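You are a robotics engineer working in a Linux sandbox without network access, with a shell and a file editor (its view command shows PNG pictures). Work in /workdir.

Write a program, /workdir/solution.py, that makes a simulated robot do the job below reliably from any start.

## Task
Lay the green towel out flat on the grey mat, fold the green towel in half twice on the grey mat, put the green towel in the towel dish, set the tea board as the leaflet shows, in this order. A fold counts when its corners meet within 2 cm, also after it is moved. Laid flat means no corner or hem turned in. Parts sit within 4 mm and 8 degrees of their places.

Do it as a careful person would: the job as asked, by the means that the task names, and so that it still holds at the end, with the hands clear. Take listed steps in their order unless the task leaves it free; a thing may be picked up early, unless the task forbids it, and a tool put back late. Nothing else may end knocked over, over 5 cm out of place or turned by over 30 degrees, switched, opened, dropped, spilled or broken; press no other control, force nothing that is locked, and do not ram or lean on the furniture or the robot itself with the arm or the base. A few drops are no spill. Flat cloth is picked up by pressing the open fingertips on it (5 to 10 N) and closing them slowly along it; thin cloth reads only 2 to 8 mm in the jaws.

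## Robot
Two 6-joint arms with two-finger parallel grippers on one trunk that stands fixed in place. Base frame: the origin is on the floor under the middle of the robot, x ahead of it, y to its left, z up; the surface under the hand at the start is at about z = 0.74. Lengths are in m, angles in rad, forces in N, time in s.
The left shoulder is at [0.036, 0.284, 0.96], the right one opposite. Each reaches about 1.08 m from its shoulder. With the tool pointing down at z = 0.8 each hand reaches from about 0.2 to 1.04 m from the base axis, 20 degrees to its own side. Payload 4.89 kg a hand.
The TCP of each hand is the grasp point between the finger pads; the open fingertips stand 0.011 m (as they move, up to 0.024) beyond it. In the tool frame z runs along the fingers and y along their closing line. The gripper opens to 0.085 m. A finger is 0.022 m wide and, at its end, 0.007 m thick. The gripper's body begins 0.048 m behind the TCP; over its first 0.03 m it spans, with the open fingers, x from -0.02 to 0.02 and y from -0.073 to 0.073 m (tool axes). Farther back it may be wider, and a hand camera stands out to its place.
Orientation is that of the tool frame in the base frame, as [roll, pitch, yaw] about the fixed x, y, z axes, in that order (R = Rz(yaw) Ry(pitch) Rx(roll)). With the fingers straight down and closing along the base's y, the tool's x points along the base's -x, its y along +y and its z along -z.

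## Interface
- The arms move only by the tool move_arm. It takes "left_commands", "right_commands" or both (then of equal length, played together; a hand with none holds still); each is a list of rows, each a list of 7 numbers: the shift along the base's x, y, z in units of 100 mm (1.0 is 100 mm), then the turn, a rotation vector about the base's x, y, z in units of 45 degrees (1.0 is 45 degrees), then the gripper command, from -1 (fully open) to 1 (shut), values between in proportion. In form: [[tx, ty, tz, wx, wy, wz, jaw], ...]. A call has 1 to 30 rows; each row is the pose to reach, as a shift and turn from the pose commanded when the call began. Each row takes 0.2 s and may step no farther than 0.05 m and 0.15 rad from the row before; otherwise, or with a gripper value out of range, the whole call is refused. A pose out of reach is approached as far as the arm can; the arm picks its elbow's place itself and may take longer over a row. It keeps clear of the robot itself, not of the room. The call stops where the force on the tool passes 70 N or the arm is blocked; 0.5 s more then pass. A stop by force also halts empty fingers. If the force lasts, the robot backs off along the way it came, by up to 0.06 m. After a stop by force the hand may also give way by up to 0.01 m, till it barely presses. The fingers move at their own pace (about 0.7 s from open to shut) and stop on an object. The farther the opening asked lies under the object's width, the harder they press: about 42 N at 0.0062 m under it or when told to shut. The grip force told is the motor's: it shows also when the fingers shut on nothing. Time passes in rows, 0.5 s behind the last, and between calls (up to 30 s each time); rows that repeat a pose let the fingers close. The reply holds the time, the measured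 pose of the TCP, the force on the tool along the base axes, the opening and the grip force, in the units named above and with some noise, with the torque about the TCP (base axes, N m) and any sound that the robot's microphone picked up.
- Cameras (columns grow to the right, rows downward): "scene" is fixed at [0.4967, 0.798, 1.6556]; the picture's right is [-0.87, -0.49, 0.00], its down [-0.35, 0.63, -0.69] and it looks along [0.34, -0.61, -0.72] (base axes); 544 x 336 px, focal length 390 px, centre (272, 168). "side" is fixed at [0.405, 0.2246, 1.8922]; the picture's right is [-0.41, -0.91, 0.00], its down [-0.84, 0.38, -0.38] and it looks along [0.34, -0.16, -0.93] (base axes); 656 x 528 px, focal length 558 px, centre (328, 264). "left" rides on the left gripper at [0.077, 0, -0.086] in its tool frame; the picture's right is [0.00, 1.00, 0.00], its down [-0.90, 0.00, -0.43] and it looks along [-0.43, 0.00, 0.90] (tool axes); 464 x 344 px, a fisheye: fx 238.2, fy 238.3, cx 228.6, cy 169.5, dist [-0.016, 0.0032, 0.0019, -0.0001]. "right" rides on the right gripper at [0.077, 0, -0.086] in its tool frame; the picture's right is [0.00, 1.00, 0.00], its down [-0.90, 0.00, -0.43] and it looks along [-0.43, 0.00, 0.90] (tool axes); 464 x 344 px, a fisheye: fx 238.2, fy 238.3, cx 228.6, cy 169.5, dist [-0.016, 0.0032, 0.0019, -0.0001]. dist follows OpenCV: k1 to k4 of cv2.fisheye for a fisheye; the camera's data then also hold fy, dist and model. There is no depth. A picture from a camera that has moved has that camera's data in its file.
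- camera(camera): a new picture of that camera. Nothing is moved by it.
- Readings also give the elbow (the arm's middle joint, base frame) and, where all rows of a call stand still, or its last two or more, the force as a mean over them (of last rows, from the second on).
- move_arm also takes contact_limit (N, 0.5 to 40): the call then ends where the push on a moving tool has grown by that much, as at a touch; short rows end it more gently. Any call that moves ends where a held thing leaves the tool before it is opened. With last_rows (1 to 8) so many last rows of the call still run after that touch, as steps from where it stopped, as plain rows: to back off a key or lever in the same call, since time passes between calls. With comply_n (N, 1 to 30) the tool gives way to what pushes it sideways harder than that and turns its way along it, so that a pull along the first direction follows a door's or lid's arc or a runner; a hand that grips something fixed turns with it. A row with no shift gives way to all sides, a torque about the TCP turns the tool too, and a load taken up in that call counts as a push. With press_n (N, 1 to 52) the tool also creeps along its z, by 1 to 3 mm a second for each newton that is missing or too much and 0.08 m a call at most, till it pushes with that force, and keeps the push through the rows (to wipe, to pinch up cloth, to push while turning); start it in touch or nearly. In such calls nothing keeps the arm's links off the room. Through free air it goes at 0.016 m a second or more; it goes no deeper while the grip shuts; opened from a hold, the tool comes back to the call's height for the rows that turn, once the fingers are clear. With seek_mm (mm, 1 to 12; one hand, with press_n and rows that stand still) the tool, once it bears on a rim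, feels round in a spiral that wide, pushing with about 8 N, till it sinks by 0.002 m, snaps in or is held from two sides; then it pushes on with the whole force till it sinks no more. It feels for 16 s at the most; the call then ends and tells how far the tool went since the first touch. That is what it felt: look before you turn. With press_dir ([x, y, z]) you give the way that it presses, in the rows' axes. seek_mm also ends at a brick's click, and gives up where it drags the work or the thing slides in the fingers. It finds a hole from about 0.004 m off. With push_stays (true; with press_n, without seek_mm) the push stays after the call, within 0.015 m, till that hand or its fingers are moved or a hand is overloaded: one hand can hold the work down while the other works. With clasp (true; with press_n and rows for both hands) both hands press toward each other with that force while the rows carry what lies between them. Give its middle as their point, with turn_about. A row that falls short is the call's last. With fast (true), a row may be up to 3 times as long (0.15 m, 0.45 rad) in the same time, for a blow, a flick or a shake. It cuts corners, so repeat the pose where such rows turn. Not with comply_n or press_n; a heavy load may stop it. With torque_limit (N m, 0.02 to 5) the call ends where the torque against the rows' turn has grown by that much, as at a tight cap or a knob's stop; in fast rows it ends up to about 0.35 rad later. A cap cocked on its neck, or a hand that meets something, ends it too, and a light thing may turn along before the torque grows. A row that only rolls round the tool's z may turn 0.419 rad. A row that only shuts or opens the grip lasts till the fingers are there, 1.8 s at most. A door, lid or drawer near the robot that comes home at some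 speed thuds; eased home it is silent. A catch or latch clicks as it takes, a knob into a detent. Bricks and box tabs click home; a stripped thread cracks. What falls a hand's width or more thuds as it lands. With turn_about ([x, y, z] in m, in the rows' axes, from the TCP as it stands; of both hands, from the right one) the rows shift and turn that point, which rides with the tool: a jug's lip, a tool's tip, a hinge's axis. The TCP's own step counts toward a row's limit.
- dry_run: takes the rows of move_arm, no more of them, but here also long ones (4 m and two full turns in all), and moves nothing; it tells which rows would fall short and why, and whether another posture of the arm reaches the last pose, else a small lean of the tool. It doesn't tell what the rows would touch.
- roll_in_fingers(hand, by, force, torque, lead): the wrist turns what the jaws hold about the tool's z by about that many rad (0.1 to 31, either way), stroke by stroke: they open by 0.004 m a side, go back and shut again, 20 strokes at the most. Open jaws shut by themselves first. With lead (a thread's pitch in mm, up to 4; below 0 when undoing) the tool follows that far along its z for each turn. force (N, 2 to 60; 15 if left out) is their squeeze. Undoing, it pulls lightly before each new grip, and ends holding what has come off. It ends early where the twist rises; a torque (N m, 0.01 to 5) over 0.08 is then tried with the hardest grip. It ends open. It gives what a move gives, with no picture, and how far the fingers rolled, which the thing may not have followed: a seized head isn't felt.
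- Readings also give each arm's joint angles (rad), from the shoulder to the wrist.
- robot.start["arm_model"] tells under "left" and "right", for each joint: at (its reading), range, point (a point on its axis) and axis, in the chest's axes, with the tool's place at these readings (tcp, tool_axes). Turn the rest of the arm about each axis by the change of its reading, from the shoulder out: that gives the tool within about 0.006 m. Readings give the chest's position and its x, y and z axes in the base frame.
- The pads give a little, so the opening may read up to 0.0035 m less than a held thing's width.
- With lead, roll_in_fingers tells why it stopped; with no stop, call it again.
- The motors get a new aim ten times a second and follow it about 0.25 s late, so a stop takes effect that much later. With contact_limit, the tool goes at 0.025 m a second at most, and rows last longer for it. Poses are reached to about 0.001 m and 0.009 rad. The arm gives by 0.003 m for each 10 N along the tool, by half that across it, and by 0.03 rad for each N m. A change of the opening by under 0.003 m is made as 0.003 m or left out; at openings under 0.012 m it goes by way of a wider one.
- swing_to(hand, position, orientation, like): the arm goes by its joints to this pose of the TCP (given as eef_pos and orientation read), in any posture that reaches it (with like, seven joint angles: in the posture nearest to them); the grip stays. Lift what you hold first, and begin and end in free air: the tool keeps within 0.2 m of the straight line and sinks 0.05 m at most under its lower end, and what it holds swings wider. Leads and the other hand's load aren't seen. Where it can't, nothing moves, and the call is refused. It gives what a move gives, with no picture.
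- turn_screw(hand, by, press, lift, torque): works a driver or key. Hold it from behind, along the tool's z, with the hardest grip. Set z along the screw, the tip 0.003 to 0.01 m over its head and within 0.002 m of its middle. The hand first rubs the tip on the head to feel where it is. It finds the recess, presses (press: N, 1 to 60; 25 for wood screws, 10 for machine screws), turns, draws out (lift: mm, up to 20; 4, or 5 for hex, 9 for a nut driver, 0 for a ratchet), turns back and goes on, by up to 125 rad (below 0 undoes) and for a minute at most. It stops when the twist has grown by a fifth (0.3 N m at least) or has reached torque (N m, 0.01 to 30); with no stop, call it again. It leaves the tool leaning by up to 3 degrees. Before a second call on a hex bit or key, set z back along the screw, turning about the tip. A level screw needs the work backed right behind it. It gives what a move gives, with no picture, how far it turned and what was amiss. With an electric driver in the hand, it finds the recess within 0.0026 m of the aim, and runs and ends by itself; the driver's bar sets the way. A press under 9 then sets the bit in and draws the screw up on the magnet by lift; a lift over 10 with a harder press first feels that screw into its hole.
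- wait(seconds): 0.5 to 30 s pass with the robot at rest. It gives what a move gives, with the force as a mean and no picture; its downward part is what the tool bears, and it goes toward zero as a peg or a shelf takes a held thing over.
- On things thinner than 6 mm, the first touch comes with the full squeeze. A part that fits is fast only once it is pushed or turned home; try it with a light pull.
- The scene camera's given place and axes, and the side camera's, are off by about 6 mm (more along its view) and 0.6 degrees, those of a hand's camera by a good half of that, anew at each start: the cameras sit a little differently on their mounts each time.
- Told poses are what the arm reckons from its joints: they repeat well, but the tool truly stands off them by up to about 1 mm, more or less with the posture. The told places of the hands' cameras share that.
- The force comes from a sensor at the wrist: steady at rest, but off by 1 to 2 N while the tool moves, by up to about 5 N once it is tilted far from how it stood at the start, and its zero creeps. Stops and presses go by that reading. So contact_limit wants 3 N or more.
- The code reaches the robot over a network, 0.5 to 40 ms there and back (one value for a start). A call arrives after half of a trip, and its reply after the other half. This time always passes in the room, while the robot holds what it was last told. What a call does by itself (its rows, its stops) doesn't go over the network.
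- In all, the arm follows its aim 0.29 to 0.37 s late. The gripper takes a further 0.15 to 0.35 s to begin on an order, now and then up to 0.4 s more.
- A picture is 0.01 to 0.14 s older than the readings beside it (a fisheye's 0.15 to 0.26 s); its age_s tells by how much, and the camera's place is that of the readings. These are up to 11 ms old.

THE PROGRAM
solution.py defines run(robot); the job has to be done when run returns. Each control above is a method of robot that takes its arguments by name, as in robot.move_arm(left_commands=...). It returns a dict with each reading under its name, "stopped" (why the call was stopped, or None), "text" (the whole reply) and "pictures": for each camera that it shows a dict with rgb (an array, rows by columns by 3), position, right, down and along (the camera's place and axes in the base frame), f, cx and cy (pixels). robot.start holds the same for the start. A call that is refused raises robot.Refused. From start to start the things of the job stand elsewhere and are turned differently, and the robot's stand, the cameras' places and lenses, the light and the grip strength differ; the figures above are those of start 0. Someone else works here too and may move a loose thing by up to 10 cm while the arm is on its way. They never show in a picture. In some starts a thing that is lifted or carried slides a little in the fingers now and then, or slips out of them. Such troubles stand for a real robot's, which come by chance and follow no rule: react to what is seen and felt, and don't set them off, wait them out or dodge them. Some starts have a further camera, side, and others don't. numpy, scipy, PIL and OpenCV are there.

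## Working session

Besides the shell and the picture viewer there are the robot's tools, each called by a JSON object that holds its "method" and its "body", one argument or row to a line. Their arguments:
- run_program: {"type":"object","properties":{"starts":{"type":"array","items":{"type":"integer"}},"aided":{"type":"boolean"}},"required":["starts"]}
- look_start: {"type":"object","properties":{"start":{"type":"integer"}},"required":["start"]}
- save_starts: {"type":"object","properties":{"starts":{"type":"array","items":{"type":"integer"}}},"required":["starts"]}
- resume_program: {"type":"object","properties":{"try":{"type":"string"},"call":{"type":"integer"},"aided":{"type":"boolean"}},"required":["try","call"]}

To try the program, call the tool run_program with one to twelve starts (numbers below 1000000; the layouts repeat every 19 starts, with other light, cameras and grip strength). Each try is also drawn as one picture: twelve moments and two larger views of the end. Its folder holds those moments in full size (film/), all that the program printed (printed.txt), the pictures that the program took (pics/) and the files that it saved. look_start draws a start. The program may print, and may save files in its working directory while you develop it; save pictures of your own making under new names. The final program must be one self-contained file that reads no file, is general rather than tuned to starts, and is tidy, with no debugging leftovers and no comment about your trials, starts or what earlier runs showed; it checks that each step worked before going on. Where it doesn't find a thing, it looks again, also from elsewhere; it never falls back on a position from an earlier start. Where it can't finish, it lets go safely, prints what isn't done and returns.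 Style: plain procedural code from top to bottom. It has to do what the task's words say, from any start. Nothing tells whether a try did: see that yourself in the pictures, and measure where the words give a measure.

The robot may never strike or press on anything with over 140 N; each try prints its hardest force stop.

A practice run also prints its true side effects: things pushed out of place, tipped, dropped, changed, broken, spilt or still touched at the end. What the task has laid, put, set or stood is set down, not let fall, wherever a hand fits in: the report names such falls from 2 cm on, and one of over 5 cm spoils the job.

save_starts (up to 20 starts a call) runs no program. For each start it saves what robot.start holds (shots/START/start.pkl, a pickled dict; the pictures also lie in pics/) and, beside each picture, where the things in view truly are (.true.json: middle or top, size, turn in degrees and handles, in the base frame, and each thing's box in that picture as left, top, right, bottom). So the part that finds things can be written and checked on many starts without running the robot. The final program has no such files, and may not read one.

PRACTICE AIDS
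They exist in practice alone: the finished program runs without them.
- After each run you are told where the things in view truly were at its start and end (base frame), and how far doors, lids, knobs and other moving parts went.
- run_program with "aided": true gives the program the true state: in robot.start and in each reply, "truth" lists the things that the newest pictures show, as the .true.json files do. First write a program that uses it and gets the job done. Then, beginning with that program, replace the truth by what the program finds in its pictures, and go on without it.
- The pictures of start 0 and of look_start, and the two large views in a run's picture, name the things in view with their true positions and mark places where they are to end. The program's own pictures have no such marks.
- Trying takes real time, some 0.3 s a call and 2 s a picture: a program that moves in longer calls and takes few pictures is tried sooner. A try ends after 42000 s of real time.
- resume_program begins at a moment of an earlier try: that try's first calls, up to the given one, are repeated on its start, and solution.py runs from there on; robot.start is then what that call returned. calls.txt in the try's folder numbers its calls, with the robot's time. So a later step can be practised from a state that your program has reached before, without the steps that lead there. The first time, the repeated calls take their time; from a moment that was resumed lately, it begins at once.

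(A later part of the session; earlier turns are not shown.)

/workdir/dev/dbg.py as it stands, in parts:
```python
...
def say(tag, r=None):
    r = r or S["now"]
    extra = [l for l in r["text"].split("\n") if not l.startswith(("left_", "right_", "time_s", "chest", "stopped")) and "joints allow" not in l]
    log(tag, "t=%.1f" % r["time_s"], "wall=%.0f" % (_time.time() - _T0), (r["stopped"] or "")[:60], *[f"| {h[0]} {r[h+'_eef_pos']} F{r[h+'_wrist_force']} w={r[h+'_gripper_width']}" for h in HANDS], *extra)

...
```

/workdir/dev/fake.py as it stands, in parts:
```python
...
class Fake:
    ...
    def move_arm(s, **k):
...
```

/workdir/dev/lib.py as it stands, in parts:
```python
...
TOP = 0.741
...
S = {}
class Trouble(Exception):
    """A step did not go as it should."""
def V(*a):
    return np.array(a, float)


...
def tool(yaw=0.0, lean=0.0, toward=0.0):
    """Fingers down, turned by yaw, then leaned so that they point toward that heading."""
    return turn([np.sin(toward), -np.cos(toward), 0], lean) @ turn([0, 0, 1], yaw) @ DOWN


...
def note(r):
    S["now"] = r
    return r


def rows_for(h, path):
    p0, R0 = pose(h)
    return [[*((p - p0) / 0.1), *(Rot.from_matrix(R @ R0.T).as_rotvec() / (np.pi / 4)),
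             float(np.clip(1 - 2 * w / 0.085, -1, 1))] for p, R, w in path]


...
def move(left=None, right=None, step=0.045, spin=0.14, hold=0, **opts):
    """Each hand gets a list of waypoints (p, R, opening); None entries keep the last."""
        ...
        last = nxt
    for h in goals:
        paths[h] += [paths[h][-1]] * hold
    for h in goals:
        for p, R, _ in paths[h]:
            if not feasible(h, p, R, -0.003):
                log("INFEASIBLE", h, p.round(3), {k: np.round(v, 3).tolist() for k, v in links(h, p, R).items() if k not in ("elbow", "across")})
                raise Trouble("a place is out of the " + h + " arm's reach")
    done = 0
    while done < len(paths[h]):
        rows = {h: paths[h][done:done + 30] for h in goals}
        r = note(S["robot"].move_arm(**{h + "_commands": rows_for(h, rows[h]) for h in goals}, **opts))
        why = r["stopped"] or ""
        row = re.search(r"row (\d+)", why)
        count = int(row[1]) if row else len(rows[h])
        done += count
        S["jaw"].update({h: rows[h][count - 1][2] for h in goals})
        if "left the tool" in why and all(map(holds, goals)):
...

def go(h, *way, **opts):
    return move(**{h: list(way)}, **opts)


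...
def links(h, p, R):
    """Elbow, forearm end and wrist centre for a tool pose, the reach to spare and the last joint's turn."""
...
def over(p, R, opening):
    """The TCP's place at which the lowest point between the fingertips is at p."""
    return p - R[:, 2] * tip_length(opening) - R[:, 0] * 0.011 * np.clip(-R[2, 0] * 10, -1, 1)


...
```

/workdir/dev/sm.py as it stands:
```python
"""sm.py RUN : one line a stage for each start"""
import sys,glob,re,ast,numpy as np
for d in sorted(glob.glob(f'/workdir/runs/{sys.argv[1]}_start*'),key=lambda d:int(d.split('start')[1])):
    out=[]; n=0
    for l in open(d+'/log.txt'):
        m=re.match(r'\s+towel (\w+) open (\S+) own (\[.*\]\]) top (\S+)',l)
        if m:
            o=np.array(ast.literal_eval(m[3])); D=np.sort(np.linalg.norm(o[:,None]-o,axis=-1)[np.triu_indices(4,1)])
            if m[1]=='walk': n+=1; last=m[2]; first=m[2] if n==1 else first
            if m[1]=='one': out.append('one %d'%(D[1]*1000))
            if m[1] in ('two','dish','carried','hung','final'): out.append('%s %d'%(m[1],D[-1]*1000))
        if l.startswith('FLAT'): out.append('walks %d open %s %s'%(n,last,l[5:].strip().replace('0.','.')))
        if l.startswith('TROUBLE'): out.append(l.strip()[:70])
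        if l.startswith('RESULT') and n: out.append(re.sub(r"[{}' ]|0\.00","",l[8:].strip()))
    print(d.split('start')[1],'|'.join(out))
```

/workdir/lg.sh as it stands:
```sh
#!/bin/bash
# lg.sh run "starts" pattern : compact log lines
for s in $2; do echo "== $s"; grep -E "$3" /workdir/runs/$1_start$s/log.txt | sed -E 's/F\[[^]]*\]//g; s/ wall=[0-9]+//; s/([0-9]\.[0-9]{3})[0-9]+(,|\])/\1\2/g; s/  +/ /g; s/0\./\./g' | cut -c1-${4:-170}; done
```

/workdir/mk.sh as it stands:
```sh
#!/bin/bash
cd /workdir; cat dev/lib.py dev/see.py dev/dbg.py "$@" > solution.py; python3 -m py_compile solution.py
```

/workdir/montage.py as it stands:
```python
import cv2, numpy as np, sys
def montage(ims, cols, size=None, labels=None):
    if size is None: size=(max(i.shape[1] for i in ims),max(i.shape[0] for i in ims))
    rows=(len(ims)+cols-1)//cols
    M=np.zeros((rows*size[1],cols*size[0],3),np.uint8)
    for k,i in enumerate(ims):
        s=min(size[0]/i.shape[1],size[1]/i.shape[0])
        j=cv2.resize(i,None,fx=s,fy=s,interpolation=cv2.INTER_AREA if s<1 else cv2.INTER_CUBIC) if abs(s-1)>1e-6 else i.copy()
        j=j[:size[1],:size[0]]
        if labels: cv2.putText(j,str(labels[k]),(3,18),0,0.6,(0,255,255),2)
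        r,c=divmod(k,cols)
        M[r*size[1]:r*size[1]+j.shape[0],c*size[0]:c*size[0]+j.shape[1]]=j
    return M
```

{"method": "run_program", "body": {
  "starts": [0,1,2,3,4,6,7,9,13,16],
  "aided": true
}}

```text
start 0: the program ran to its end; ended at 301 s after 145 calls; force stops 0; side effects: tea cloth is still touched; picture: runs/038_start0/film.png
truly, at the start (base frame, m): green towel middle [0.973, -0.197, 0.758], its own corners [[0.983, -0.15, 0.741], [1.053, -0.249, 0.766], [0.984, -0.303, 0.741], [0.864, -0.089, 0.741]], 32% lying open; grey mat top [0.81, 0.37, 0.741], turned -90.0 degrees; towel dish top [0.885, 0.027, 0.744], turned -90.0 degrees; tea board middle [0.643, 0.024, 0.75], turned 92.0 degrees; clay teapot middle [0.761, -0.162, 0.766], turned -94.0 degrees; tea strainer middle [0.716, -0.289, 0.759], turned -172.0 degrees; teapot lid middle [0.779, -0.257, 0.756], turned -94.0 degrees; tasting cup middle [0.653, -0.111, 0.757], turned 87.0 degrees; tasting cup middle [0.642, -0.185, 0.757], turned -84.0 degrees; tasting cup middle [0.64, -0.26, 0.757], turned -64.0 degrees; leaflet middle [0.57, -0.447, 0.873], turned 0.0 degrees; brown sugar jar middle [0.605, -0.605, 0.807], turned 0.0 degrees; syrup stand middle [0.77, -0.65, 0.764], turned 0.0 degrees; pump collar middle [0.495, -0.63, 0.755], turned 0.0 degrees; honey jar middle [0.935, -0.605, 0.807], turned 0.0 degrees
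truly, at the end (base frame, m): green towel middle [0.676, 0.305, 0.751], its own corners [[0.562, 0.414, 0.742], [0.547, 0.305, 0.734], [0.634, 0.184, 0.745], [0.63, 0.187, 0.745]], 39% lying open; grey mat top [0.81, 0.37, 0.741], turned -90.0 degrees; towel dish top [0.885, 0.027, 0.744], turned -90.0 degrees; tea board middle [0.643, 0.024, 0.75], turned 92.0 degrees; clay teapot middle [0.761, -0.162, 0.766], turned -94.0 degrees; tea strainer middle [0.716, -0.289, 0.759], turned -172.0 degrees; teapot lid middle [0.779, -0.257, 0.756], turned -94.0 degrees; tasting cup middle [0.653, -0.111, 0.757], turned 87.0 degrees; tasting cup middle [0.642, -0.185, 0.757], turned -84.0 degrees; tasting cup middle [0.64, -0.26, 0.757], turned -64.0 degrees; towel dish middle [0.885, 0.027, 0.75], turned -90.0 degrees; red staff t-shirt middle [0.787, 0.693, 0.786], its own corners (two of the hem, then the upper outer ends) [[0.829, 0.792, 0.742], [0.811, 0.76, 0.741], [0.747, 0.79, 0.77], [0.761, 0.79, 0.744]], the middle of its top edge [0.765, 0.635, 0.818], 12% lying open; leaflet middle [1.139, 0.0, 0.873], turned -90.0 degrees
trouble the folded towel could not be pinched

start 1: the program ran to its end; ended at 235 s after 112 calls; force stops 0; side effects: tea cloth is still touched; picture: runs/038_start1/film.png
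truly, at the start (base frame, m): green towel middle [0.935, -0.209, 0.76], its own corners [[0.973, -0.142, 0.741], [1.008, -0.274, 0.741], [0.902, -0.201, 0.791], [0.902, -0.085, 0.741]], 28% lying open; grey mat top [0.81, 0.37, 0.741], turned -90.0 degrees; towel dish top [0.885, 0.027, 0.744], turned -90.0 degrees; tea board middle [0.672, 0.113, 0.751], turned 94.0 degrees; clay teapot middle [0.734, -0.101, 0.766], turned -88.0 degrees; tea strainer middle [0.711, -0.262, 0.759], turned -79.0 degrees; teapot lid middle [0.781, -0.259, 0.756], turned -95.0 degrees; tasting cup middle [0.64, -0.066, 0.757], turned 58.0 degrees; tasting cup middle [0.653, -0.192, 0.757], turned -93.0 degrees; tasting cup middle [0.624, -0.267, 0.757], turned 140.0 degrees; leaflet middle [0.57, -0.447, 0.873], turned 0.0 degrees; brown sugar jar middle [0.605, -0.605, 0.807], turned 0.0 degrees; syrup stand middle [0.77, -0.65, 0.764], turned 0.0 degrees; honey jar middle [0.935, -0.605, 0.807], turned 0.0 degrees; pump collar middle [0.495, -0.63, 0.755], turned 0.0 degrees
truly, at the end (base frame, m): green towel middle [0.783, 0.396, 0.745], its own corners [[0.918, 0.232, 0.743], [0.939, 0.548, 0.742], [0.636, 0.553, 0.745], [0.645, 0.236, 0.744]], 94% lying open; grey mat top [0.81, 0.37, 0.741], turned -90.0 degrees; towel dish top [0.885, 0.027, 0.744], turned -90.0 degrees; tea board middle [0.672, 0.113, 0.751], turned 94.0 degrees; clay teapot middle [0.734, -0.101, 0.766], turned -88.0 degrees; tea strainer middle [0.711, -0.262, 0.759], turned -79.0 degrees; teapot lid middle [0.781, -0.259, 0.756], turned -95.0 degrees; tasting cup middle [0.64, -0.066, 0.757], turned 58.0 degrees; tasting cup middle [0.653, -0.192, 0.757], turned -93.0 degrees; tasting cup middle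 [0.624, -0.267, 0.757], turned 140.0 degrees; red staff t-shirt middle [0.786, 0.693, 0.786], its own corners (two of the hem, then the upper outer ends) [[0.829, 0.792, 0.742], [0.811, 0.76, 0.741], [0.747, 0.79, 0.77], [0.761, 0.79, 0.744]], the middle of its top edge [0.765, 0.635, 0.818], 12% lying open; towel dish middle [0.885, 0.027, 0.75], turned -90.0 degrees; folded staff t-shirt middle [0.807, 0.967, 0.769], turned -89.0 degrees; folded staff t-shirt middle [0.812, 0.972, 0.749], turned -91.0 degrees
trouble stopped in row 1 (left hand): the held thing left the tool; the commanded pose is now the measured one

start 2: the program ran to its end; ended at 321 s after 151 calls; force stops 0; side effects: tea cloth is still touched; picture: runs/038_start2/film.png
truly, at the start (base frame, m): green towel middle [0.919, -0.218, 0.76], its own corners [[0.963, -0.148, 0.741], [0.989, -0.276, 0.741], [0.889, -0.207, 0.781], [0.885, -0.114, 0.741]], 26% lying open; grey mat top [0.81, 0.37, 0.741], turned -90.0 degrees; towel dish top [0.885, 0.027, 0.744], turned -90.0 degrees; tea board middle [0.671, 0.03, 0.75], turned -100.0 degrees; clay teapot middle [0.712, -0.158, 0.766], turned -95.0 degrees; tea strainer middle [0.71, -0.261, 0.759], turned -91.0 degrees; teapot lid middle [0.784, -0.267, 0.756], turned -69.0 degrees; tasting cup middle [0.636, -0.12, 0.757], turned -82.0 degrees; tasting cup middle [0.63, -0.193, 0.757], turned 175.0 degrees; tasting cup middle [0.616, -0.28, 0.757], turned -101.0 degrees; leaflet middle [0.57, -0.447, 0.873], turned 0.0 degrees; brown sugar jar middle [0.605, -0.605, 0.807], turned 0.0 degrees
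truly, at the end (base frame, m): green towel middle [0.684, 0.294, 0.758], its own corners [[0.643, 0.4, 0.742], [0.644, 0.185, 0.743], [0.627, 0.191, 0.742], [0.651, 0.308, 0.742]], 28% lying open; grey mat top [0.81, 0.37, 0.741], turned -90.0 degrees; towel dish top [0.885, 0.027, 0.744], turned -90.0 degrees; tea board middle [0.671, 0.03, 0.75], turned -100.0 degrees; clay teapot middle [0.712, -0.158, 0.766], turned -95.0 degrees; tea strainer middle [0.71, -0.261, 0.759], turned -91.0 degrees; teapot lid middle [0.784, -0.267, 0.756], turned -69.0 degrees; tasting cup middle [0.636, -0.12, 0.757], turned -82.0 degrees; tasting cup middle [0.63, -0.193, 0.757], turned 175.0 degrees; tasting cup middle [0.616, -0.28, 0.757], turned -101.0 degrees; towel dish middle [0.885, 0.027, 0.75], turned -90.0 degrees; red staff t-shirt middle [0.787, 0.693, 0.786], its own corners (two of the hem, then the upper outer ends) [[0.829, 0.792, 0.742], [0.811, 0.76, 0.741], [0.747, 0.79, 0.77], [0.761, 0.79, 0.744]], the middle of its top edge [0.765, 0.635, 0.818], 12% lying open; leaflet middle [1.15, -0.012, 0.873], turned -86.0 degrees
trouble the folded towel could not be pinched

start 3: the program crashed; ended at 181 s after 84 calls; force stops 0; side effects: none; picture: runs/038_start3/film.png
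truly, at the start (base frame, m): green towel middle [0.945, -0.203, 0.764], its own corners [[0.981, -0.145, 0.762], [1.006, -0.266, 0.741], [0.917, -0.206, 0.796], [0.934, -0.113, 0.741]], 25% lying open; grey mat top [0.81, 0.37, 0.741], turned -90.0 degrees; towel dish top [0.885, 0.027, 0.744], turned -90.0 degrees; tea board middle [0.668, 0.039, 0.75], turned -86.0 degrees; clay teapot middle [0.71, -0.15, 0.766], turned -102.0 degrees; tea strainer middle [0.72, -0.275, 0.759], turned 125.0 degrees; teapot lid middle [0.804, -0.28, 0.756], turned -96.0 degrees; tasting cup middle [0.625, -0.101, 0.757], turned -92.0 degrees; tasting cup middle [0.619, -0.171, 0.757], turned -87.0 degrees; tasting cup middle [0.635, -0.269, 0.757], turned -79.0 degrees; leaflet middle [0.57, -0.447, 0.873], turned 0.0 degrees; brown sugar jar middle [0.605, -0.605, 0.807], turned 0.0 degrees; towel dish middle [0.885, 0.027, 0.75], turned -90.0 degrees; syrup stand middle [0.77, -0.65, 0.764], turned 0.0 degrees; honey jar middle [0.935, -0.605, 0.807], turned 0.0 degrees; pump collar middle [0.495, -0.63, 0.755], turned 0.0 degrees
truly, at the end (base frame, m): green towel middle [0.738, 0.33, 0.742], its own corners [[0.89, 0.491, 0.742], [0.574, 0.48, 0.744], [0.587, 0.172, 0.741], [0.896, 0.179, 0.749]], 99% lying open; grey mat top [0.81, 0.37, 0.741], turned -90.0 degrees; towel dish top [0.885, 0.027, 0.744], turned -90.0 degrees; tea board middle [0.668, 0.039, 0.75], turned -86.0 degrees; clay teapot middle [0.71, -0.15, 0.766], turned -102.0 degrees; tea strainer middle [0.72, -0.275, 0.759], turned 125.0 degrees; teapot lid middle [0.804, -0.28, 0.756], turned -96.0 degrees; tasting cup middle [0.625, -0.101, 0.757], turned -92.0 degrees; tasting cup middle [0.619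, -0.171, 0.757], turned -87.0 degrees; tasting cup middle [0.635, -0.269, 0.757], turned -79.0 degrees; towel dish middle [0.885, 0.027, 0.75], turned -90.0 degrees; leaflet middle [1.149, -0.102, 0.873], turned -88.0 degrees
Traceback (most recent call last):
  File "solution.py", line 906, in run
    rim = walk_on()
  File "solution.py", line 789, in walk_on
    rim = outline(survey("walk"), S["mat"])
                  ~~~~~~^^^^^^^^
  File "solution.py", line 519, in survey
    go("left", above("left", 0.86), (on_mat(-0.11, 0, 0.35), point(0, 0.1), 0.085), hold=2)
    ~~^^^^^^^^^^^^^^^^^^^^^^^^^^^^^^^^^^^^^^^^^^^^^^^^^^^^^^^^^^^^^^^^^^^^^^^^^^^^^^^^^^^^^
  File "solution.py", line 138, in go
    return move(**{h: list(way)}, **opts)
  File "solution.py", line 120, in move
    r = note(S["robot"].move_arm(**{h + "_commands": rows_for(h, rows[h]) for h in goals}, **opts))
             ~~~~~~~~~~~~~~~~~~~^^^^^^^^^^^^^^^^^^^^^^^^^^^^^^^^^^^^^^^^^^^^^^^^^^^^^^^^^^^^^^^^^^
Refused: row 1 steps farther than a row can; nothing moved

start 4: the program crashed; ended at 197 s after 98 calls; force stops 0; side effects: none; picture: runs/038_start4/film.png
truly, at the start (base frame, m): green towel middle [0.939, -0.207, 0.761], its own corners [[0.978, -0.145, 0.741], [1.016, -0.274, 0.741], [0.872, -0.194, 0.767], [0.874, -0.116, 0.741]], 26% lying open; grey mat top [0.81, 0.37, 0.741], turned -90.0 degrees; towel dish top [0.885, 0.027, 0.744], turned -90.0 degrees; tea board middle [0.676, 0.118, 0.751], turned -179.0 degrees; clay teapot middle [0.705, -0.164, 0.766], turned -89.0 degrees; tea strainer middle [0.696, -0.266, 0.759], turned -53.0 degrees; teapot lid middle [0.778, -0.276, 0.756], turned -174.0 degrees; tasting cup middle [0.666, -0.065, 0.757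], turned -114.0 degrees; tasting cup middle [0.618, -0.191, 0.757], turned -73.0 degrees; tasting cup middle [0.618, -0.295, 0.757], turned -125.0 degrees; pump barrel middle [0.436, -0.755, 0.814], turned 0.0 degrees; pump collar middle [0.495, -0.63, 0.755], turned 0.0 degrees; brown sugar jar middle [0.605, -0.605, 0.807], turned 0.0 degrees; pump plunger middle [0.548, -0.755, 0.785], turned 0.0 degrees; leaflet middle [0.57, -0.446, 0.873], turned 0.0 degrees; parts drainer middle [0.52, -0.755, 0.764], turned 0.0 degrees
truly, at the end (base frame, m): green towel middle [0.783, 0.369, 0.742], its own corners [[0.935, 0.53, 0.746], [0.619, 0.519, 0.744], [0.627, 0.212, 0.742], [0.942, 0.219, 0.742]], 99% lying open; grey mat top [0.81, 0.37, 0.741], turned -90.0 degrees; towel dish top [0.885, 0.027, 0.744], turned -90.0 degrees; tea board middle [0.676, 0.118, 0.751], turned -179.0 degrees; clay teapot middle [0.705, -0.164, 0.766], turned -89.0 degrees; tea strainer middle [0.696, -0.266, 0.759], turned -53.0 degrees; teapot lid middle [0.778, -0.276, 0.756], turned -174.0 degrees; tasting cup middle [0.666, -0.065, 0.757], turned -114.0 degrees; tasting cup middle [0.618, -0.191, 0.757], turned -73.0 degrees; tasting cup middle [0.618, -0.295, 0.757], turned -125.0 degrees; towel dish middle [0.885, 0.027, 0.75], turned -90.0 degrees; leaflet middle [1.196, -0.021, 0.873], turned -92.0 degrees
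Traceback (most recent call last):
  File "solution.py", line 906, in run
    rim = walk_on()
  File "solution.py", line 789, in walk_on
    rim = outline(survey("walk"), S["mat"])
                  ~~~~~~^^^^^^^^
  File "solution.py", line 519, in survey
    go("left", above("left", 0.86), (on_mat(-0.11, 0, 0.35), point(0, 0.1), 0.085), hold=2)
    ~~^^^^^^^^^^^^^^^^^^^^^^^^^^^^^^^^^^^^^^^^^^^^^^^^^^^^^^^^^^^^^^^^^^^^^^^^^^^^^^^^^^^^^
  File "solution.py", line 138, in go
    return move(**{h: list(way)}, **opts)
  File "solution.py", line 120, in move
    r = note(S["robot"].move_arm(**{h + "_commands": rows_for(h, rows[h]) for h in goals}, **opts))
             ~~~~~~~~~~~~~~~~~~~^^^^^^^^^^^^^^^^^^^^^^^^^^^^^^^^^^^^^^^^^^^^^^^^^^^^^^^^^^^^^^^^^^
Refused: row 1 steps farther than a row can; nothing moved

start 6: the program crashed; ended at 172 s after 87 calls; force stops 0; side effects: none; picture: runs/038_start6/film.png
truly, at the start (base frame, m): green towel middle [0.919, -0.318, 0.76], its own corners [[0.963, -0.247, 0.741], [0.989, -0.376, 0.741], [0.889, -0.307, 0.781], [0.885, -0.214, 0.741]], 26% lying open; grey mat top [0.81, 0.27, 0.741], turned -90.0 degrees; towel dish top [0.885, -0.073, 0.744], turned -90.0 degrees; tea board middle [0.666, -0.048, 0.75], turned -106.0 degrees; clay teapot middle [0.742, -0.265, 0.766], turned -26.0 degrees; tea strainer middle [0.716, -0.382, 0.759], turned -162.0 degrees; teapot lid middle [0.785, -0.356, 0.756], turned -94.0 degrees; tasting cup middle [0.634, -0.205, 0.757], turned -9.0 degrees; tasting cup middle [0.625, -0.331, 0.757], turned -89.0 degrees; tasting cup middle [0.627, -0.394, 0.757], turned -4.0 degrees; leaflet middle [0.57, -0.546, 0.873], turned 0.0 degrees; brown sugar jar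 middle [0.605, -0.705, 0.807], turned 0.0 degrees; towel dish middle [0.885, -0.073, 0.75], turned -90.0 degrees
truly, at the end (base frame, m): green towel middle [0.713, 0.228, 0.742], its own corners [[0.858, 0.395, 0.743], [0.545, 0.369, 0.732], [0.567, 0.062, 0.744], [0.873, 0.079, 0.742]], 98% lying open; grey mat top [0.81, 0.27, 0.741], turned -90.0 degrees; towel dish top [0.885, -0.073, 0.744], turned -90.0 degrees; tea board middle [0.666, -0.048, 0.75], turned -106.0 degrees; clay teapot middle [0.742, -0.265, 0.766], turned -26.0 degrees; tea strainer middle [0.716, -0.382, 0.759], turned -162.0 degrees; teapot lid middle [0.785, -0.356, 0.756], turned -94.0 degrees; tasting cup middle [0.634, -0.205, 0.757], turned -9.0 degrees; tasting cup middle [0.625, -0.331, 0.757], turned -89.0 degrees; tasting cup middle [0.627, -0.394, 0.757], turned -4.0 degrees; towel dish middle [0.885, -0.073, 0.75], turned -90.0 degrees; leaflet middle [1.158, -0.094, 0.873], turned -103.0 degrees
Traceback (most recent call last):
  File "solution.py", line 906, in run
    rim = walk_on()
  File "solution.py", line 789, in walk_on
    rim = outline(survey("walk"), S["mat"])
                  ~~~~~~^^^^^^^^
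  File "solution.py", line 519, in survey
    go("left", above("left", 0.86), (on_mat(-0.11, 0, 0.35), point(0, 0.1), 0.085), hold=2)
    ~~^^^^^^^^^^^^^^^^^^^^^^^^^^^^^^^^^^^^^^^^^^^^^^^^^^^^^^^^^^^^^^^^^^^^^^^^^^^^^^^^^^^^^
  File "solution.py", line 138, in go
    return move(**{h: list(way)}, **opts)
  File "solution.py", line 120, in move
    r = note(S["robot"].move_arm(**{h + "_commands": rows_for(h, rows[h]) for h in goals}, **opts))
             ~~~~~~~~~~~~~~~~~~~^^^^^^^^^^^^^^^^^^^^^^^^^^^^^^^^^^^^^^^^^^^^^^^^^^^^^^^^^^^^^^^^^^
Refused: row 1 steps farther than a row can; nothing moved

start 7: the program ran to its end; ended at 227 s after 106 calls; force stops 0; side effects: tea cloth is still touched; picture: runs/038_start7/film.png
truly, at the start (base frame, m): green towel middle [0.939, -0.115, 0.761], its own corners [[0.97, -0.043, 0.741], [1.022, -0.169, 0.741], [0.902, -0.136, 0.789], [0.889, -0.007, 0.741]], 31% lying open; grey mat top [0.81, 0.47, 0.741], turned -90.0 degrees; towel dish top [0.885, 0.127, 0.744], turned -90.0 degrees; tea board middle [0.656, 0.155, 0.75], turned -98.0 degrees; clay teapot middle [0.738, -0.051, 0.766], turned -70.0 degrees; tea strainer middle [0.709, -0.165, 0.759], turned -95.0 degrees; teapot lid middle [0.771, -0.174, 0.756], turned -93.0 degrees; tasting cup middle [0.645, 0.01, 0.757], turned -102.0 degrees; tasting cup middle [0.617, -0.105, 0.757], turned 25.0 degrees; tasting cup middle [0.64, -0.188, 0.757], turned 108.0 degrees; leaflet middle [0.57, -0.347, 0.873], turned 0.0 degrees; brown sugar jar middle [0.605, -0.505, 0.807], turned 0.0 degrees; towel dish middle [0.885, 0.127, 0.75], turned -90.0 degrees; syrup stand middle [0.77, -0.55, 0.764], turned 0.0 degrees
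truly, at the end (base frame, m): green towel middle [0.782, 0.444, 0.746], its own corners [[0.945, 0.294, 0.742], [0.908, 0.609, 0.747], [0.635, 0.597, 0.743], [0.644, 0.281, 0.742]], 93% lying open; grey mat top [0.81, 0.47, 0.741], turned -90.0 degrees; towel dish top [0.885, 0.127, 0.744], turned -90.0 degrees; tea board middle [0.656, 0.155, 0.75], turned -98.0 degrees; clay teapot middle [0.738, -0.051, 0.766], turned -70.0 degrees; tea strainer middle [0.709, -0.165, 0.759], turned -95.0 degrees; teapot lid middle [0.771, -0.174, 0.756], turned -93.0 degrees; tasting cup middle [0.645, 0.01, 0.757], turned -102.0 degrees; tasting cup middle [0.617, -0.105, 0.757], turned 25.0 degrees; tasting cup middle [0.64, -0.188, 0.757], turned 108.0 degrees; towel dish middle [0.885, 0.127, 0.75], turned -90.0 degrees; red staff t-shirt middle [0.787, 0.793, 0.786], its own corners (two of the hem, then the upper outer ends) [[0.829, 0.892, 0.742], [0.811, 0.86, 0.741], [0.747, 0.89, 0.77], [0.761, 0.89, 0.744]], the middle of its top edge [0.765, 0.735, 0.818], 12% lying open
trouble the towel's middle line could not be pinched

start 9: the program ran to its end; ended at 125 s after 59 calls; force stops 0; side effects: tea cloth is still touched; picture: runs/038_start9/film.png
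truly, at the start (base frame, m): green towel middle [0.942, -0.167, 0.76], its own corners [[0.982, -0.095, 0.741], [1.015, -0.229, 0.741], [0.896, -0.156, 0.774], [0.918, -0.053, 0.741]], 31% lying open; grey mat top [0.81, 0.42, 0.741], turned -90.0 degrees; towel dish top [0.885, 0.077, 0.744], turned -90.0 degrees; tea board middle [0.673, 0.078, 0.75], turned -86.0 degrees; clay teapot middle [0.71, -0.089, 0.766], turned -94.0 degrees; tea strainer middle [0.78, -0.117, 0.759], turned -93.0 degrees; teapot lid middle [0.772, -0.206, 0.756], turned -91.0 degrees; tasting cup middle [0.613, -0.057, 0.757], turned -89.0 degrees; tasting cup middle [0.621, -0.156, 0.757], turned -79.0 degrees; tasting cup middle [0.632, -0.249, 0.757], turned -26.0 degrees; leaflet middle [0.57, -0.397, 0.873], turned 0.0 degrees; towel dish middle [0.885, 0.077, 0.75], turned -90.0 degrees; brown sugar jar middle [0.605, -0.555, 0.807], turned 0.0 degrees
truly, at the end (base frame, m): green towel middle [0.683, 0.408, 0.749], its own corners [[0.679, 0.612, 0.742], [0.806, 0.401, 0.744], [0.612, 0.193, 0.8], [0.834, 0.397, 0.745]], 53% lying open; grey mat top [0.81, 0.42, 0.741], turned -90.0 degrees; towel dish top [0.885, 0.077, 0.744], turned -90.0 degrees; tea board middle [0.673, 0.078, 0.75], turned -86.0 degrees; clay teapot middle [0.71, -0.089, 0.766], turned -94.0 degrees; tea strainer middle [0.78, -0.117, 0.759], turned -93.0 degrees; teapot lid middle [0.772, -0.206, 0.756], turned -91.0 degrees; tasting cup middle [0.613, -0.057, 0.757], turned -89.0 degrees; tasting cup middle [0.621, -0.156, 0.757], turned -79.0 degrees; tasting cup middle [0.632, -0.249, 0.757], turned -26.0 degrees; towel dish middle [0.885, 0.077, 0.75], turned -90.0 degrees; red staff t-shirt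 middle [0.787, 0.743, 0.786], its own corners (two of the hem, then the upper outer ends) [[0.829, 0.842, 0.742], [0.811, 0.81, 0.741], [0.747, 0.84, 0.77], [0.761, 0.84, 0.744]], the middle of its top edge [0.765, 0.685, 0.818], 12% lying open
trouble stopped in row 1 (left hand): the held thing left the tool; the commanded pose is now the measured one

start 13: the program crashed; ended at 158 s after 76 calls; force stops 0; side effects: none; picture: runs/038_start13/film.png
truly, at the start (base frame, m): green towel middle [0.919, -0.218, 0.76], its own corners [[0.963, -0.148, 0.741], [0.989, -0.276, 0.741], [0.889, -0.207, 0.781], [0.885, -0.114, 0.741]], 26% lying open; grey mat top [0.81, 0.37, 0.741], turned -90.0 degrees; towel dish top [0.885, 0.027, 0.744], turned -90.0 degrees; tea board middle [0.661, 0.048, 0.75], turned -90.0 degrees; clay teapot middle [0.718, -0.145, 0.766], turned -89.0 degrees; tea strainer middle [0.703, -0.285, 0.759], turned 113.0 degrees; teapot lid middle [0.796, -0.277, 0.756], turned -92.0 degrees; tasting cup middle [0.638, -0.139, 0.757], turned -81.0 degrees; tasting cup middle [0.641, -0.209, 0.757], turned -88.0 degrees; tasting cup middle [0.635, -0.282, 0.757], turned 4.0 degrees; leaflet middle [0.57, -0.447, 0.873], turned 0.0 degrees; towel dish middle [0.885, 0.027, 0.75], turned -90.0 degrees; brown sugar jar middle [0.605, -0.605, 0.807], turned 0.0 degrees
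truly, at the end (base frame, m): green towel middle [0.677, 0.331, 0.737], its own corners [[0.821, 0.495, 0.747], [0.552, 0.473, 0.68], [0.547, 0.174, 0.702], [0.835, 0.18, 0.742]], 87% lying open; grey mat top [0.81, 0.37, 0.741], turned -90.0 degrees; towel dish top [0.885, 0.027, 0.744], turned -90.0 degrees; tea board middle [0.661, 0.048, 0.75], turned -90.0 degrees; clay teapot middle [0.718, -0.145, 0.766], turned -89.0 degrees; tea strainer middle [0.703, -0.285, 0.759], turned 113.0 degrees; teapot lid middle [0.796, -0.277, 0.756], turned -92.0 degrees; tasting cup middle [0.638, -0.139, 0.757], turned -81.0 degrees; tasting cup middle [0.641, -0.209, 0.757], turned -88.0 degrees; tasting cup middle [0.635, -0.282, 0.757], turned 4.0 degrees; towel dish middle [0.885, 0.027, 0.75], turned -90.0 degrees
Traceback (most recent call last):
  File "solution.py", line 906, in run
    rim = walk_on()
  File "solution.py", line 789, in walk_on
    rim = outline(survey("walk"), S["mat"])
                  ~~~~~~^^^^^^^^
  File "solution.py", line 519, in survey
    go("left", above("left", 0.86), (on_mat(-0.11, 0, 0.35), point(0, 0.1), 0.085), hold=2)
    ~~^^^^^^^^^^^^^^^^^^^^^^^^^^^^^^^^^^^^^^^^^^^^^^^^^^^^^^^^^^^^^^^^^^^^^^^^^^^^^^^^^^^^^
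  File "solution.py", line 138, in go
    return move(**{h: list(way)}, **opts)
  File "solution.py", line 120, in move
    r = note(S["robot"].move_arm(**{h + "_commands": rows_for(h, rows[h]) for h in goals}, **opts))
             ~~~~~~~~~~~~~~~~~~~^^^^^^^^^^^^^^^^^^^^^^^^^^^^^^^^^^^^^^^^^^^^^^^^^^^^^^^^^^^^^^^^^^
Refused: row 1 steps farther than a row can; nothing moved

start 16: the program ran to its end; ended at 294 s after 139 calls; force stops 0; side effects: tea cloth is still touched; picture: runs/038_start16/film.png
truly, at the start (base frame, m): green towel middle [0.944, -0.288, 0.76], its own corners [[0.99, -0.205, 0.741], [1.004, -0.342, 0.744], [0.908, -0.29, 0.789], [0.9, -0.186, 0.741]], 29% lying open; grey mat top [0.81, 0.32, 0.741], turned -90.0 degrees; towel dish top [0.885, -0.023, 0.744], turned -90.0 degrees; tea board middle [0.688, 0.002, 0.75], turned -93.0 degrees; clay teapot middle [0.716, -0.183, 0.766], turned -94.0 degrees; tea strainer middle [0.699, -0.319, 0.759], turned -74.0 degrees; teapot lid middle [0.81, -0.329, 0.756], turned -80.0 degrees; tasting cup middle [0.637, -0.153, 0.757], turned -106.0 degrees; tasting cup middle [0.618, -0.231, 0.757], turned 135.0 degrees; tasting cup middle [0.626, -0.334, 0.757], turned -95.0 degrees; leaflet middle [0.57, -0.496, 0.873], turned 0.0 degrees; brown sugar jar middle [0.605, -0.655, 0.807], turned 0.0 degrees; pump collar middle [0.495, -0.68, 0.755], turned 0.0 degrees; syrup stand middle [0.77, -0.7, 0.764], turned 0.0 degrees; towel dish middle [0.885, -0.023, 0.75], turned -90.0 degrees
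truly, at the end (base frame, m): green towel middle [0.68, 0.253, 0.752], its own corners [[0.563, 0.333, 0.744], [0.636, 0.141, 0.744], [0.627, 0.145, 0.742], [0.567, 0.3, 0.741]], 33% lying open; grey mat top [0.81, 0.32, 0.741], turned -90.0 degrees; towel dish top [0.885, -0.023, 0.744], turned -90.0 degrees; tea board middle [0.688, 0.002, 0.75], turned -93.0 degrees; clay teapot middle [0.716, -0.183, 0.766], turned -94.0 degrees; tea strainer middle [0.699, -0.319, 0.759], turned -74.0 degrees; teapot lid middle [0.81, -0.329, 0.756], turned -80.0 degrees; tasting cup middle [0.637, -0.153, 0.757], turned -106.0 degrees; tasting cup middle [0.618, -0.231, 0.757], turned 135.0 degrees; tasting cup middle [0.626, -0.334, 0.757], turned -95.0 degrees; towel dish middle [0.885, -0.023, 0.75], turned -90.0 degrees; red staff t-shirt middle [0.786, 0.644, 0.786], its own corners (two of the hem, then the upper outer ends) [[0.829, 0.742, 0.742], [0.811, 0.71, 0.741], [0.747, 0.74, 0.77], [0.761, 0.74, 0.744]], the middle of its top edge [0.764, 0.585, 0.818], 12% lying open
trouble the folded towel could not be pinched
```

```bash
cd /workdir; python3 dev/sm.py 038; ./lg.sh 038 "1 7 9" "share|RESULT|STOPPED|TROUBLE|FLAT" 150 | tail -40
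```

```text
0 walks 7 open 1.0 .318 .315 blunt .007 [-.024 -.029  .   ] -.01|l:26,r:16|hung 319|one 12|l:19,r:26|hung 221|two 234|l:0.0,r:48|TROUBLE the folded towel could not be pinched
1 walks 7 open 1.0 .315 .311 blunt .005 [-.025  .028  .   ] .0|TROUBLE stopped in row 1 (left hand): the held thing left the tool; th
2 walks 8 open 0.99 .315 .312 blunt .005 [-.028 -.036  .   ] .03|l:16,r:28|hung 320|one 7|l:2,r:28|hung 240|two 211|l:0.0,r:2|TROUBLE the folded towel could not be pinched
3 
4 
6 
7 walks 6 open 0.99 .314 .314 blunt .003 [-.03  -.027  .   ] .01|l:28,r:0.0|TROUBLE the towel's middle line could not be pinched
9 TROUBLE stopped in row 1 (left hand): the held thing left the tool; th
13 
16 walks 6 open 0.99 .316 .315 blunt .007 [-.029 -.034  .   ] .02|l:23,r:23|hung 319|one 5|l:2,r:23|hung 195|two 199|l:0.0,r:23|TROUBLE the folded towel could not be pinched
== 1
 share r -.85 F7.2 rise.0 z.7439 lean.15
 share r -.75 F6.6 rise.5 z.7439 lean.15
 share r -.89 F5.6 rise1.0 z.7434 lean.15
 share r -.30 F5.8 rise1.5 z.7434 lean.15
RESULT 0 {'r': .0026}
 share l -.45 F6.3 rise.0 z.7427 lean.00
RESULT 0 {'l': .0029}
FLAT .315 .311 blunt .005 [-.025 .028 . ] .0
 share l -.52 F8.3 rise.0 z.7428 lean.01 r -1.83 F4.9 rise.0 z.7485 lean.64
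 share l .48 F7.3 rise.3 z.7428 lean.00 r -1.50 F5.3 rise.6 z.7480 lean.64
 share l .40 F7.1 rise.0 z.7428 lean.00 r -.90 F6.8 rise1.2 z.7477 lean.65
 share l -.37 F7.5 rise-.2 z.7428 lean.00 r -.37 F6.6 rise1.7 z.7477 lean.65
STOPPED t=234.7 stopped in row 1 (left hand): the held thing left the tool; | l [.779, .537, .792] w=.0 | r [.779, .254, .792] w=.0026
TROUBLE stopped in row 1 (left hand): the held thing left the tool; the commanded pose is now the measured one
== 7
 share r -1.39 F6.3 rise.0 z.7438 lean.18
 share r -.16 F7.8 rise.6 z.7436 lean.18
RESULT 0 {'r': .0024}
 share l -.44 F7.1 rise.0 z.7424 lean.01
RESULT 0 {'l': .0028}
FLAT .314 .314 blunt .003 [-.03 -.027 . ] .01
 share l -.37 F6.8 rise.0 z.7424 lean.01 r -.82 F6.9 rise.0 z.7542 lean.76
 share l .38 F7.2 rise.2 z.7424 lean.00 r -1.00 F7.8 rise.5 z.7538 lean.75
 share l .44 F5.0 rise-.0 z.7424 lean.00 r -.77 F8.7 rise1.1 z.7535 lean.75
 share l -.34 F6.6 rise-.3 z.7425 lean.01 r -.85 F8.0 rise1.6 z.7532 lean.75
 share l .10 F5.3 rise-.1 z.7424 lean.00 r -1.09 F8.4 rise2.1 z.7532 lean.75
RESULT 0 {'l': .002, 'r': .0}
TROUBLE the towel's middle line could not be pinched
== 9
 share r -1.48 F7.6 rise.0 z.7439 lean.30
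 share r -1.80 F7.0 rise.6 z.7439 lean.30
 share r .71 F5.7 rise1.2 z.7442 lean.31
 share r .15 F5.4 rise.8 z.7439 lean.30
RESULT 0 {'r': .002}
 share l .70 F6.4 rise.0 z.7433 lean.01
 share l .60 F8.0 rise-.4 z.7432 lean.01
 share l -.02 F8.4 rise-.8 z.7432 lean.01
STOPPED t=125.3 stopped in row 1 (left hand): the held thing left the tool; | l [.805, .407, .793] w=.0 | r [.611, .200, .801] w=.0016
TROUBLE stopped in row 1 (left hand): the held thing left the tool; the commanded pose is now the measured one
```

```bash
cd /workdir && cat dev/sv.py; rm -f v/a.png; python3 dev/sv.py 038 0 "one|lifted|hung|two" 4; ls runs/038_start0/*.pkl | tail -12
```

```text
import sys,re
exec(open('/workdir/dev/off.py').read())
run,s,pat=sys.argv[1:4]; n=int(sys.argv[4]) if len(sys.argv)>4 else 4
ims=[]
for f in sorted(glob.glob(f'/workdir/runs/{run}_start{s}/k*.pkl')):
    name=f.split('/')[-1][5:-4]
    if not re.search(pat,name): continue
    p=L(f); im=bgr(p) if name.startswith(('left','right')) else crop(p,300)
    im=cv2.resize(im,(300,222),interpolation=cv2.INTER_AREA) if name.startswith(('left','right')) else im[39:261]
    cv2.putText(im,name,(3,12),0,0.45,(0,255,255),1); ims.append(im)
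while len(ims)%n: ims.append(ims[0]*0)
cv2.imwrite('/workdir/v/a.png',np.vstack([np.hstack(ims[i:i+n]) for i in range(0,len(ims),n)]))
runs/038_start0/k021_left_walk.pkl
runs/038_start0/k022_left_walk.pkl
runs/038_start0/k023_left_walk.pkl
runs/038_start0/k024_left_walk.pkl
runs/038_start0/k025_left_hung.pkl
runs/038_start0/k026_left_one.pkl
runs/038_start0/k027_left_lifted.pkl
runs/038_start0/k028_right_lifted.pkl
runs/038_start0/k029_left_hung.pkl
runs/038_start0/k030_left_two.pkl
runs/038_start0/k031_left_dishlook.pkl
runs/038_start0/k032_left_lifted.pkl
```

View /workdir/v/a.png

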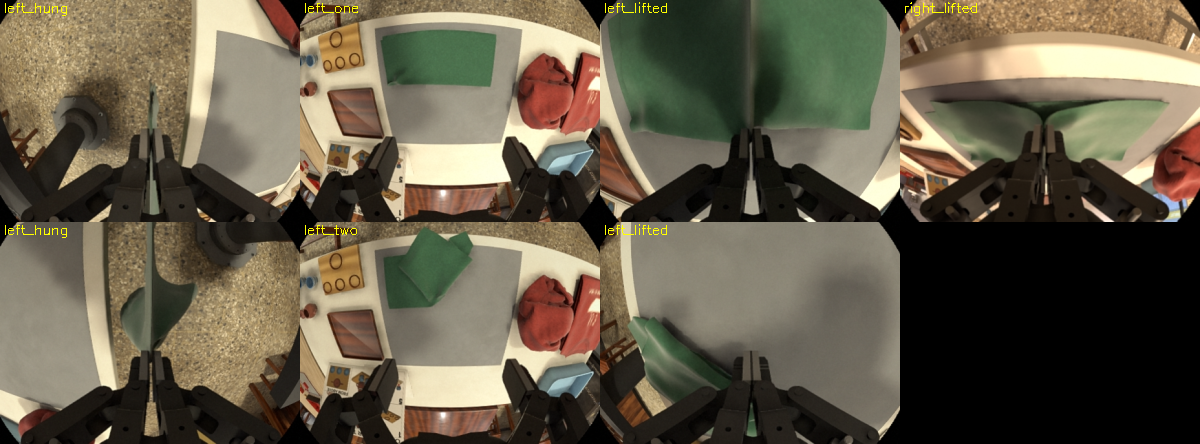

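```bash
cd /workdir && ./lg.sh 038 "0 2 16" "towel (one|lifted|hung|two)|^hung|^placed|ONE|TWO" 220; grep -n "camera" runs/038_start0/calls.txt | tail -9 | cut -c1-80
```

```text
== 0
hung t=229.7 | l [.507, .479, .864] w=.0026 | r [.508, .199, .866] w=.0016
 towel hung open .12 own [[.536, .174, .715], [.518, .487, .698], [.509, .492, .698], [.514, .177, .704]] top .857 spread .320 k25
placed t=233.2 | l [.766, .482, .773] w=.0026 | r [.765, .203, .773] w=.0016
 towel one open .51 own [[.638, .177, .742], [.626, .493, .742], [.626, .499, .745], [.628, .184, .742]] top .762 spread .322 k26
ONE [.161 .32 .01 ]
 towel lifted open .48 own [[.643, .177, .742], [.631, .493, .742], [.626, .477, .745], [.62, .206, .742]] top .783 spread .316 k27
 towel lifted open .48 own [[.643, .177, .742], [.631, .493, .742], [.626, .476, .745], [.62, .206, .742]] top .783 spread .316 k28
hung t=268.2 | l [.508, .336, .864] w=.0026 | r [.508, .188, .866] w=.0026
 towel hung open .12 own [[.51, .39, .62], [.517, .308, .621], [.499, .185, .702], [.507, .186, .702]] top .856 spread .221 k29
placed t=271.8 | l [.765, .336, .772] w=.0026 | r [.766, .188, .774] w=.0026
 towel two open .41 own [[.562, .414, .742], [.547, .305, .734], [.627, .189, .746], [.626, .189, .744]] top .767 spread .234 k30
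TWO [.217 .24 .077]
 towel lifted open .39 own [[.562, .414, .742], [.547, .305, .734], [.634, .184, .745], [.63, .187, .745]] top .786 spread .241 k32
== 2
hung t=247.3 | l [.508, .472, .864] w=.0016 | r [.509, .193, .865] w=.0028
 towel hung open .08 own [[.514, .488, .698], [.508, .481, .699], [.515, .168, .703], [.519, .172, .701]] top .858 spread .320 k26
placed t=25.9 | l [.767, .474, .772] w=.0016 | r [.767, .198, .774] w=.0028
 towel one open .48 own [[.627, .499, .742], [.626, .492, .744], [.628, .178, .749], [.626, .182, .744]] top .771 spread .321 k27
ONE [.151 .315 .006]
 towel lifted open .44 own [[.62, .481, .742], [.621, .468, .744], [.62, .202, .75], [.622, .194, .744]] top .787 spread .287 k28
 towel lifted open .44 own [[.62, .481, .742], [.621, .468, .744], [.62, .202, .75], [.622, .194, .744]] top .787 spread .287 k29
hung t=288.2 | l [.508, .327, .864] w=.002 | r [.51, .189, .867] w=.0028
 towel hung open .18 own [[.632, .386, .742], [.507, .184, .707], [.521, .185, .702], [.649, .307, .742]] top .859 spread .240 k30
placed t=291.8 | l [.766, .327, .772] w=.002 | r [.766, .188, .775] w=.0028
 towel two open .3 own [[.643, .4, .742], [.632, .189, .745], [.628, .19, .742], [.651, .308, .742]] top .789 spread .211 k31
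TWO [.161 .206 .06 ]
 towel lifted open .28 own [[.643, .4, .742], [.644, .185, .743], [.627, .191, .742], [.651, .308, .742]] top .786 spread .215 k33
== 16
hung t=223.3 | l [.510, .427, .865] w=.0023 | r [.510, .145, .865] w=.0023
 towel hung open .08 own [[.516, .441, .698], [.513, .435, .699], [.515, .122, .7], [.532, .127, .699]] top .855 spread .319 k24
placed t=226.8 | l [.767, .427, .771] w=.0023 | r [.767, .144, .771] w=.0023
 towel one open .53 own [[.628, .44, .746], [.628, .435, .747], [.627, .123, .746], [.626, .125, .742]] top .75 spread .317 k25
ONE [.162 .32 .004]
 towel lifted open .46 own [[.631, .428, .746], [.63, .415, .744], [.626, .144, .746], [.626, .134, .742]] top .785 spread .294 k26
 towel lifted open .46 own [[.631, .428, .746], [.63, .415, .744], [.626, .144, .746], [.626, .134, .742]] top .785 spread .294 k27
hung t=26.8 | l [.510, .291, .865] w=.002 | r [.509, .142, .866] w=.0023
 towel hung open .13 own [[.52, .327, .629], [.51, .146, .702], [.528, .145, .699], [.528, .287, .631]] top .856 spread .195 k28
placed t=264.2 | l [.767, .291, .772] w=.002 | r [.767, .142, .775] w=.0023
 towel two open .35 own [[.562, .333, .744], [.631, .146, .746], [.628, .145, .742], [.567, .3, .741]] top .777 spread .199 k29
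TWO [.212 .213 .058]
 towel lifted open .33 own [[.563, .333, .744], [.636, .141, .744], [.627, .145, .742], [.567, .3, .741]] top .783 spread .205 k31
102:102 208.7 s camera
109:109 229.7 s camera
115:115 244.2 s camera
123:123 260.6 s camera
124:124 260.6 s camera
127:127 268.3 s camera
133:133 280.7 s camera
135:135 283.5 s camera
145:145 300.8 s camera
```

```bash
cd /workdir
python3 - <<'E'
import re
s=open('dev/lib.py').read()
a=s.index("    done = 0\n    while done < len(paths[h]):")
b=s.index("def go(h")
s=s[:a]+'''    for first in range(0, len(paths[h]), 30):
        rows = {h: paths[h][first:first + 30] for h in goals}
        r = note(S["robot"].move_arm(**{h + "_commands": rows_for(h, rows[h]) for h in goals}, **opts))
        why = r["stopped"] or ""
        row = re.search(r"row (\\d+)", why)
        last = (int(row[1]) if row else len(rows[h])) - 1
        S["jaw"].update({h: rows[h][last][2] for h in goals})
        if "left the tool" in why:
            say("flicker")
            return move(**{h: paths[h][first + last:] for h in goals}, step=step, spin=spin, **opts)
        if why and "contact_limit" in opts:
            break
        if why or "out of reach" in r["text"]:
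            say("STOPPED")
            raise Trouble(why or "an arm fell short")
    return r


'''+s[b:]
open('dev/lib.py','w').write(s)
E
cat > /tmp/t.py <<'E'
exec(open('/workdir/dev/off.py').read())
import types
S["robot"]=types.SimpleNamespace(start=pickle.load(open('/workdir/shots/7/start.pkl','rb')))
for x,y in ((0.78,0.30),(0.77,0.286),(0.765,0.28),(0.78,0.254),(0.78,0.2)):
    for skew in (0,0.15,0.3):
        for lean in np.arange(0,1.2,0.02):
            R=tool(-np.pi/2-skew,lean,np.pi/2-skew); k=links("right",over(V(x,y,TOP),R,0.04),R)
            if k["spare"]>0.02: break
        print(x,y,skew,round(lean,2),round(k["spare"],3),round(k["end"][2],3),round(k["roll"],2),round(k["skew"],2))
E
python3 /tmp/t.py; for s in 0 2 16; do grep -n camera runs/038_start$s/calls.txt | tail -8 | head -3 | tr '\n' ' '; echo; done
```

```text
0.78 0.3 0 0.92 0.02 0.859 -2.27 0.71
0.78 0.3 0.15 0.72 0.022 0.899 -2.39 0.52
0.78 0.3 0.3 0.62 0.021 0.915 -2.53 0.38
0.77 0.286 0 0.68 0.021 0.917 -2.19 0.55
0.77 0.286 0.15 0.58 0.022 0.929 -2.35 0.42
0.77 0.286 0.3 0.52 0.022 0.936 -2.51 0.32
0.765 0.28 0 0.6 0.021 0.933 -2.18 0.49
0.765 0.28 0.15 0.52 0.022 0.941 -2.34 0.38
0.765 0.28 0.3 0.48 0.024 0.943 -2.5 0.3
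0.78 0.254 0 0.56 0.021 0.942 -2.14 0.47
0.78 0.254 0.15 0.48 0.021 0.949 -2.31 0.36
0.78 0.254 0.3 0.44 0.022 0.951 -2.47 0.28
0.78 0.2 0 0.32 0.021 0.979 -2.09 0.28
0.78 0.2 0.15 0.28 0.021 0.98 -2.26 0.22
0.78 0.2 0.3 0.26 0.022 0.98 -2.42 0.17
109:109 229.7 s camera 115:115 244.2 s camera 123:123 260.6 s camera 
117:117 247.3 s camera 123:123 262.0 s camera 129:129 280.6 s camera 
105:105 223.3 s camera 111:111 237.4 s camera 117:117 253.3 s camera 
```

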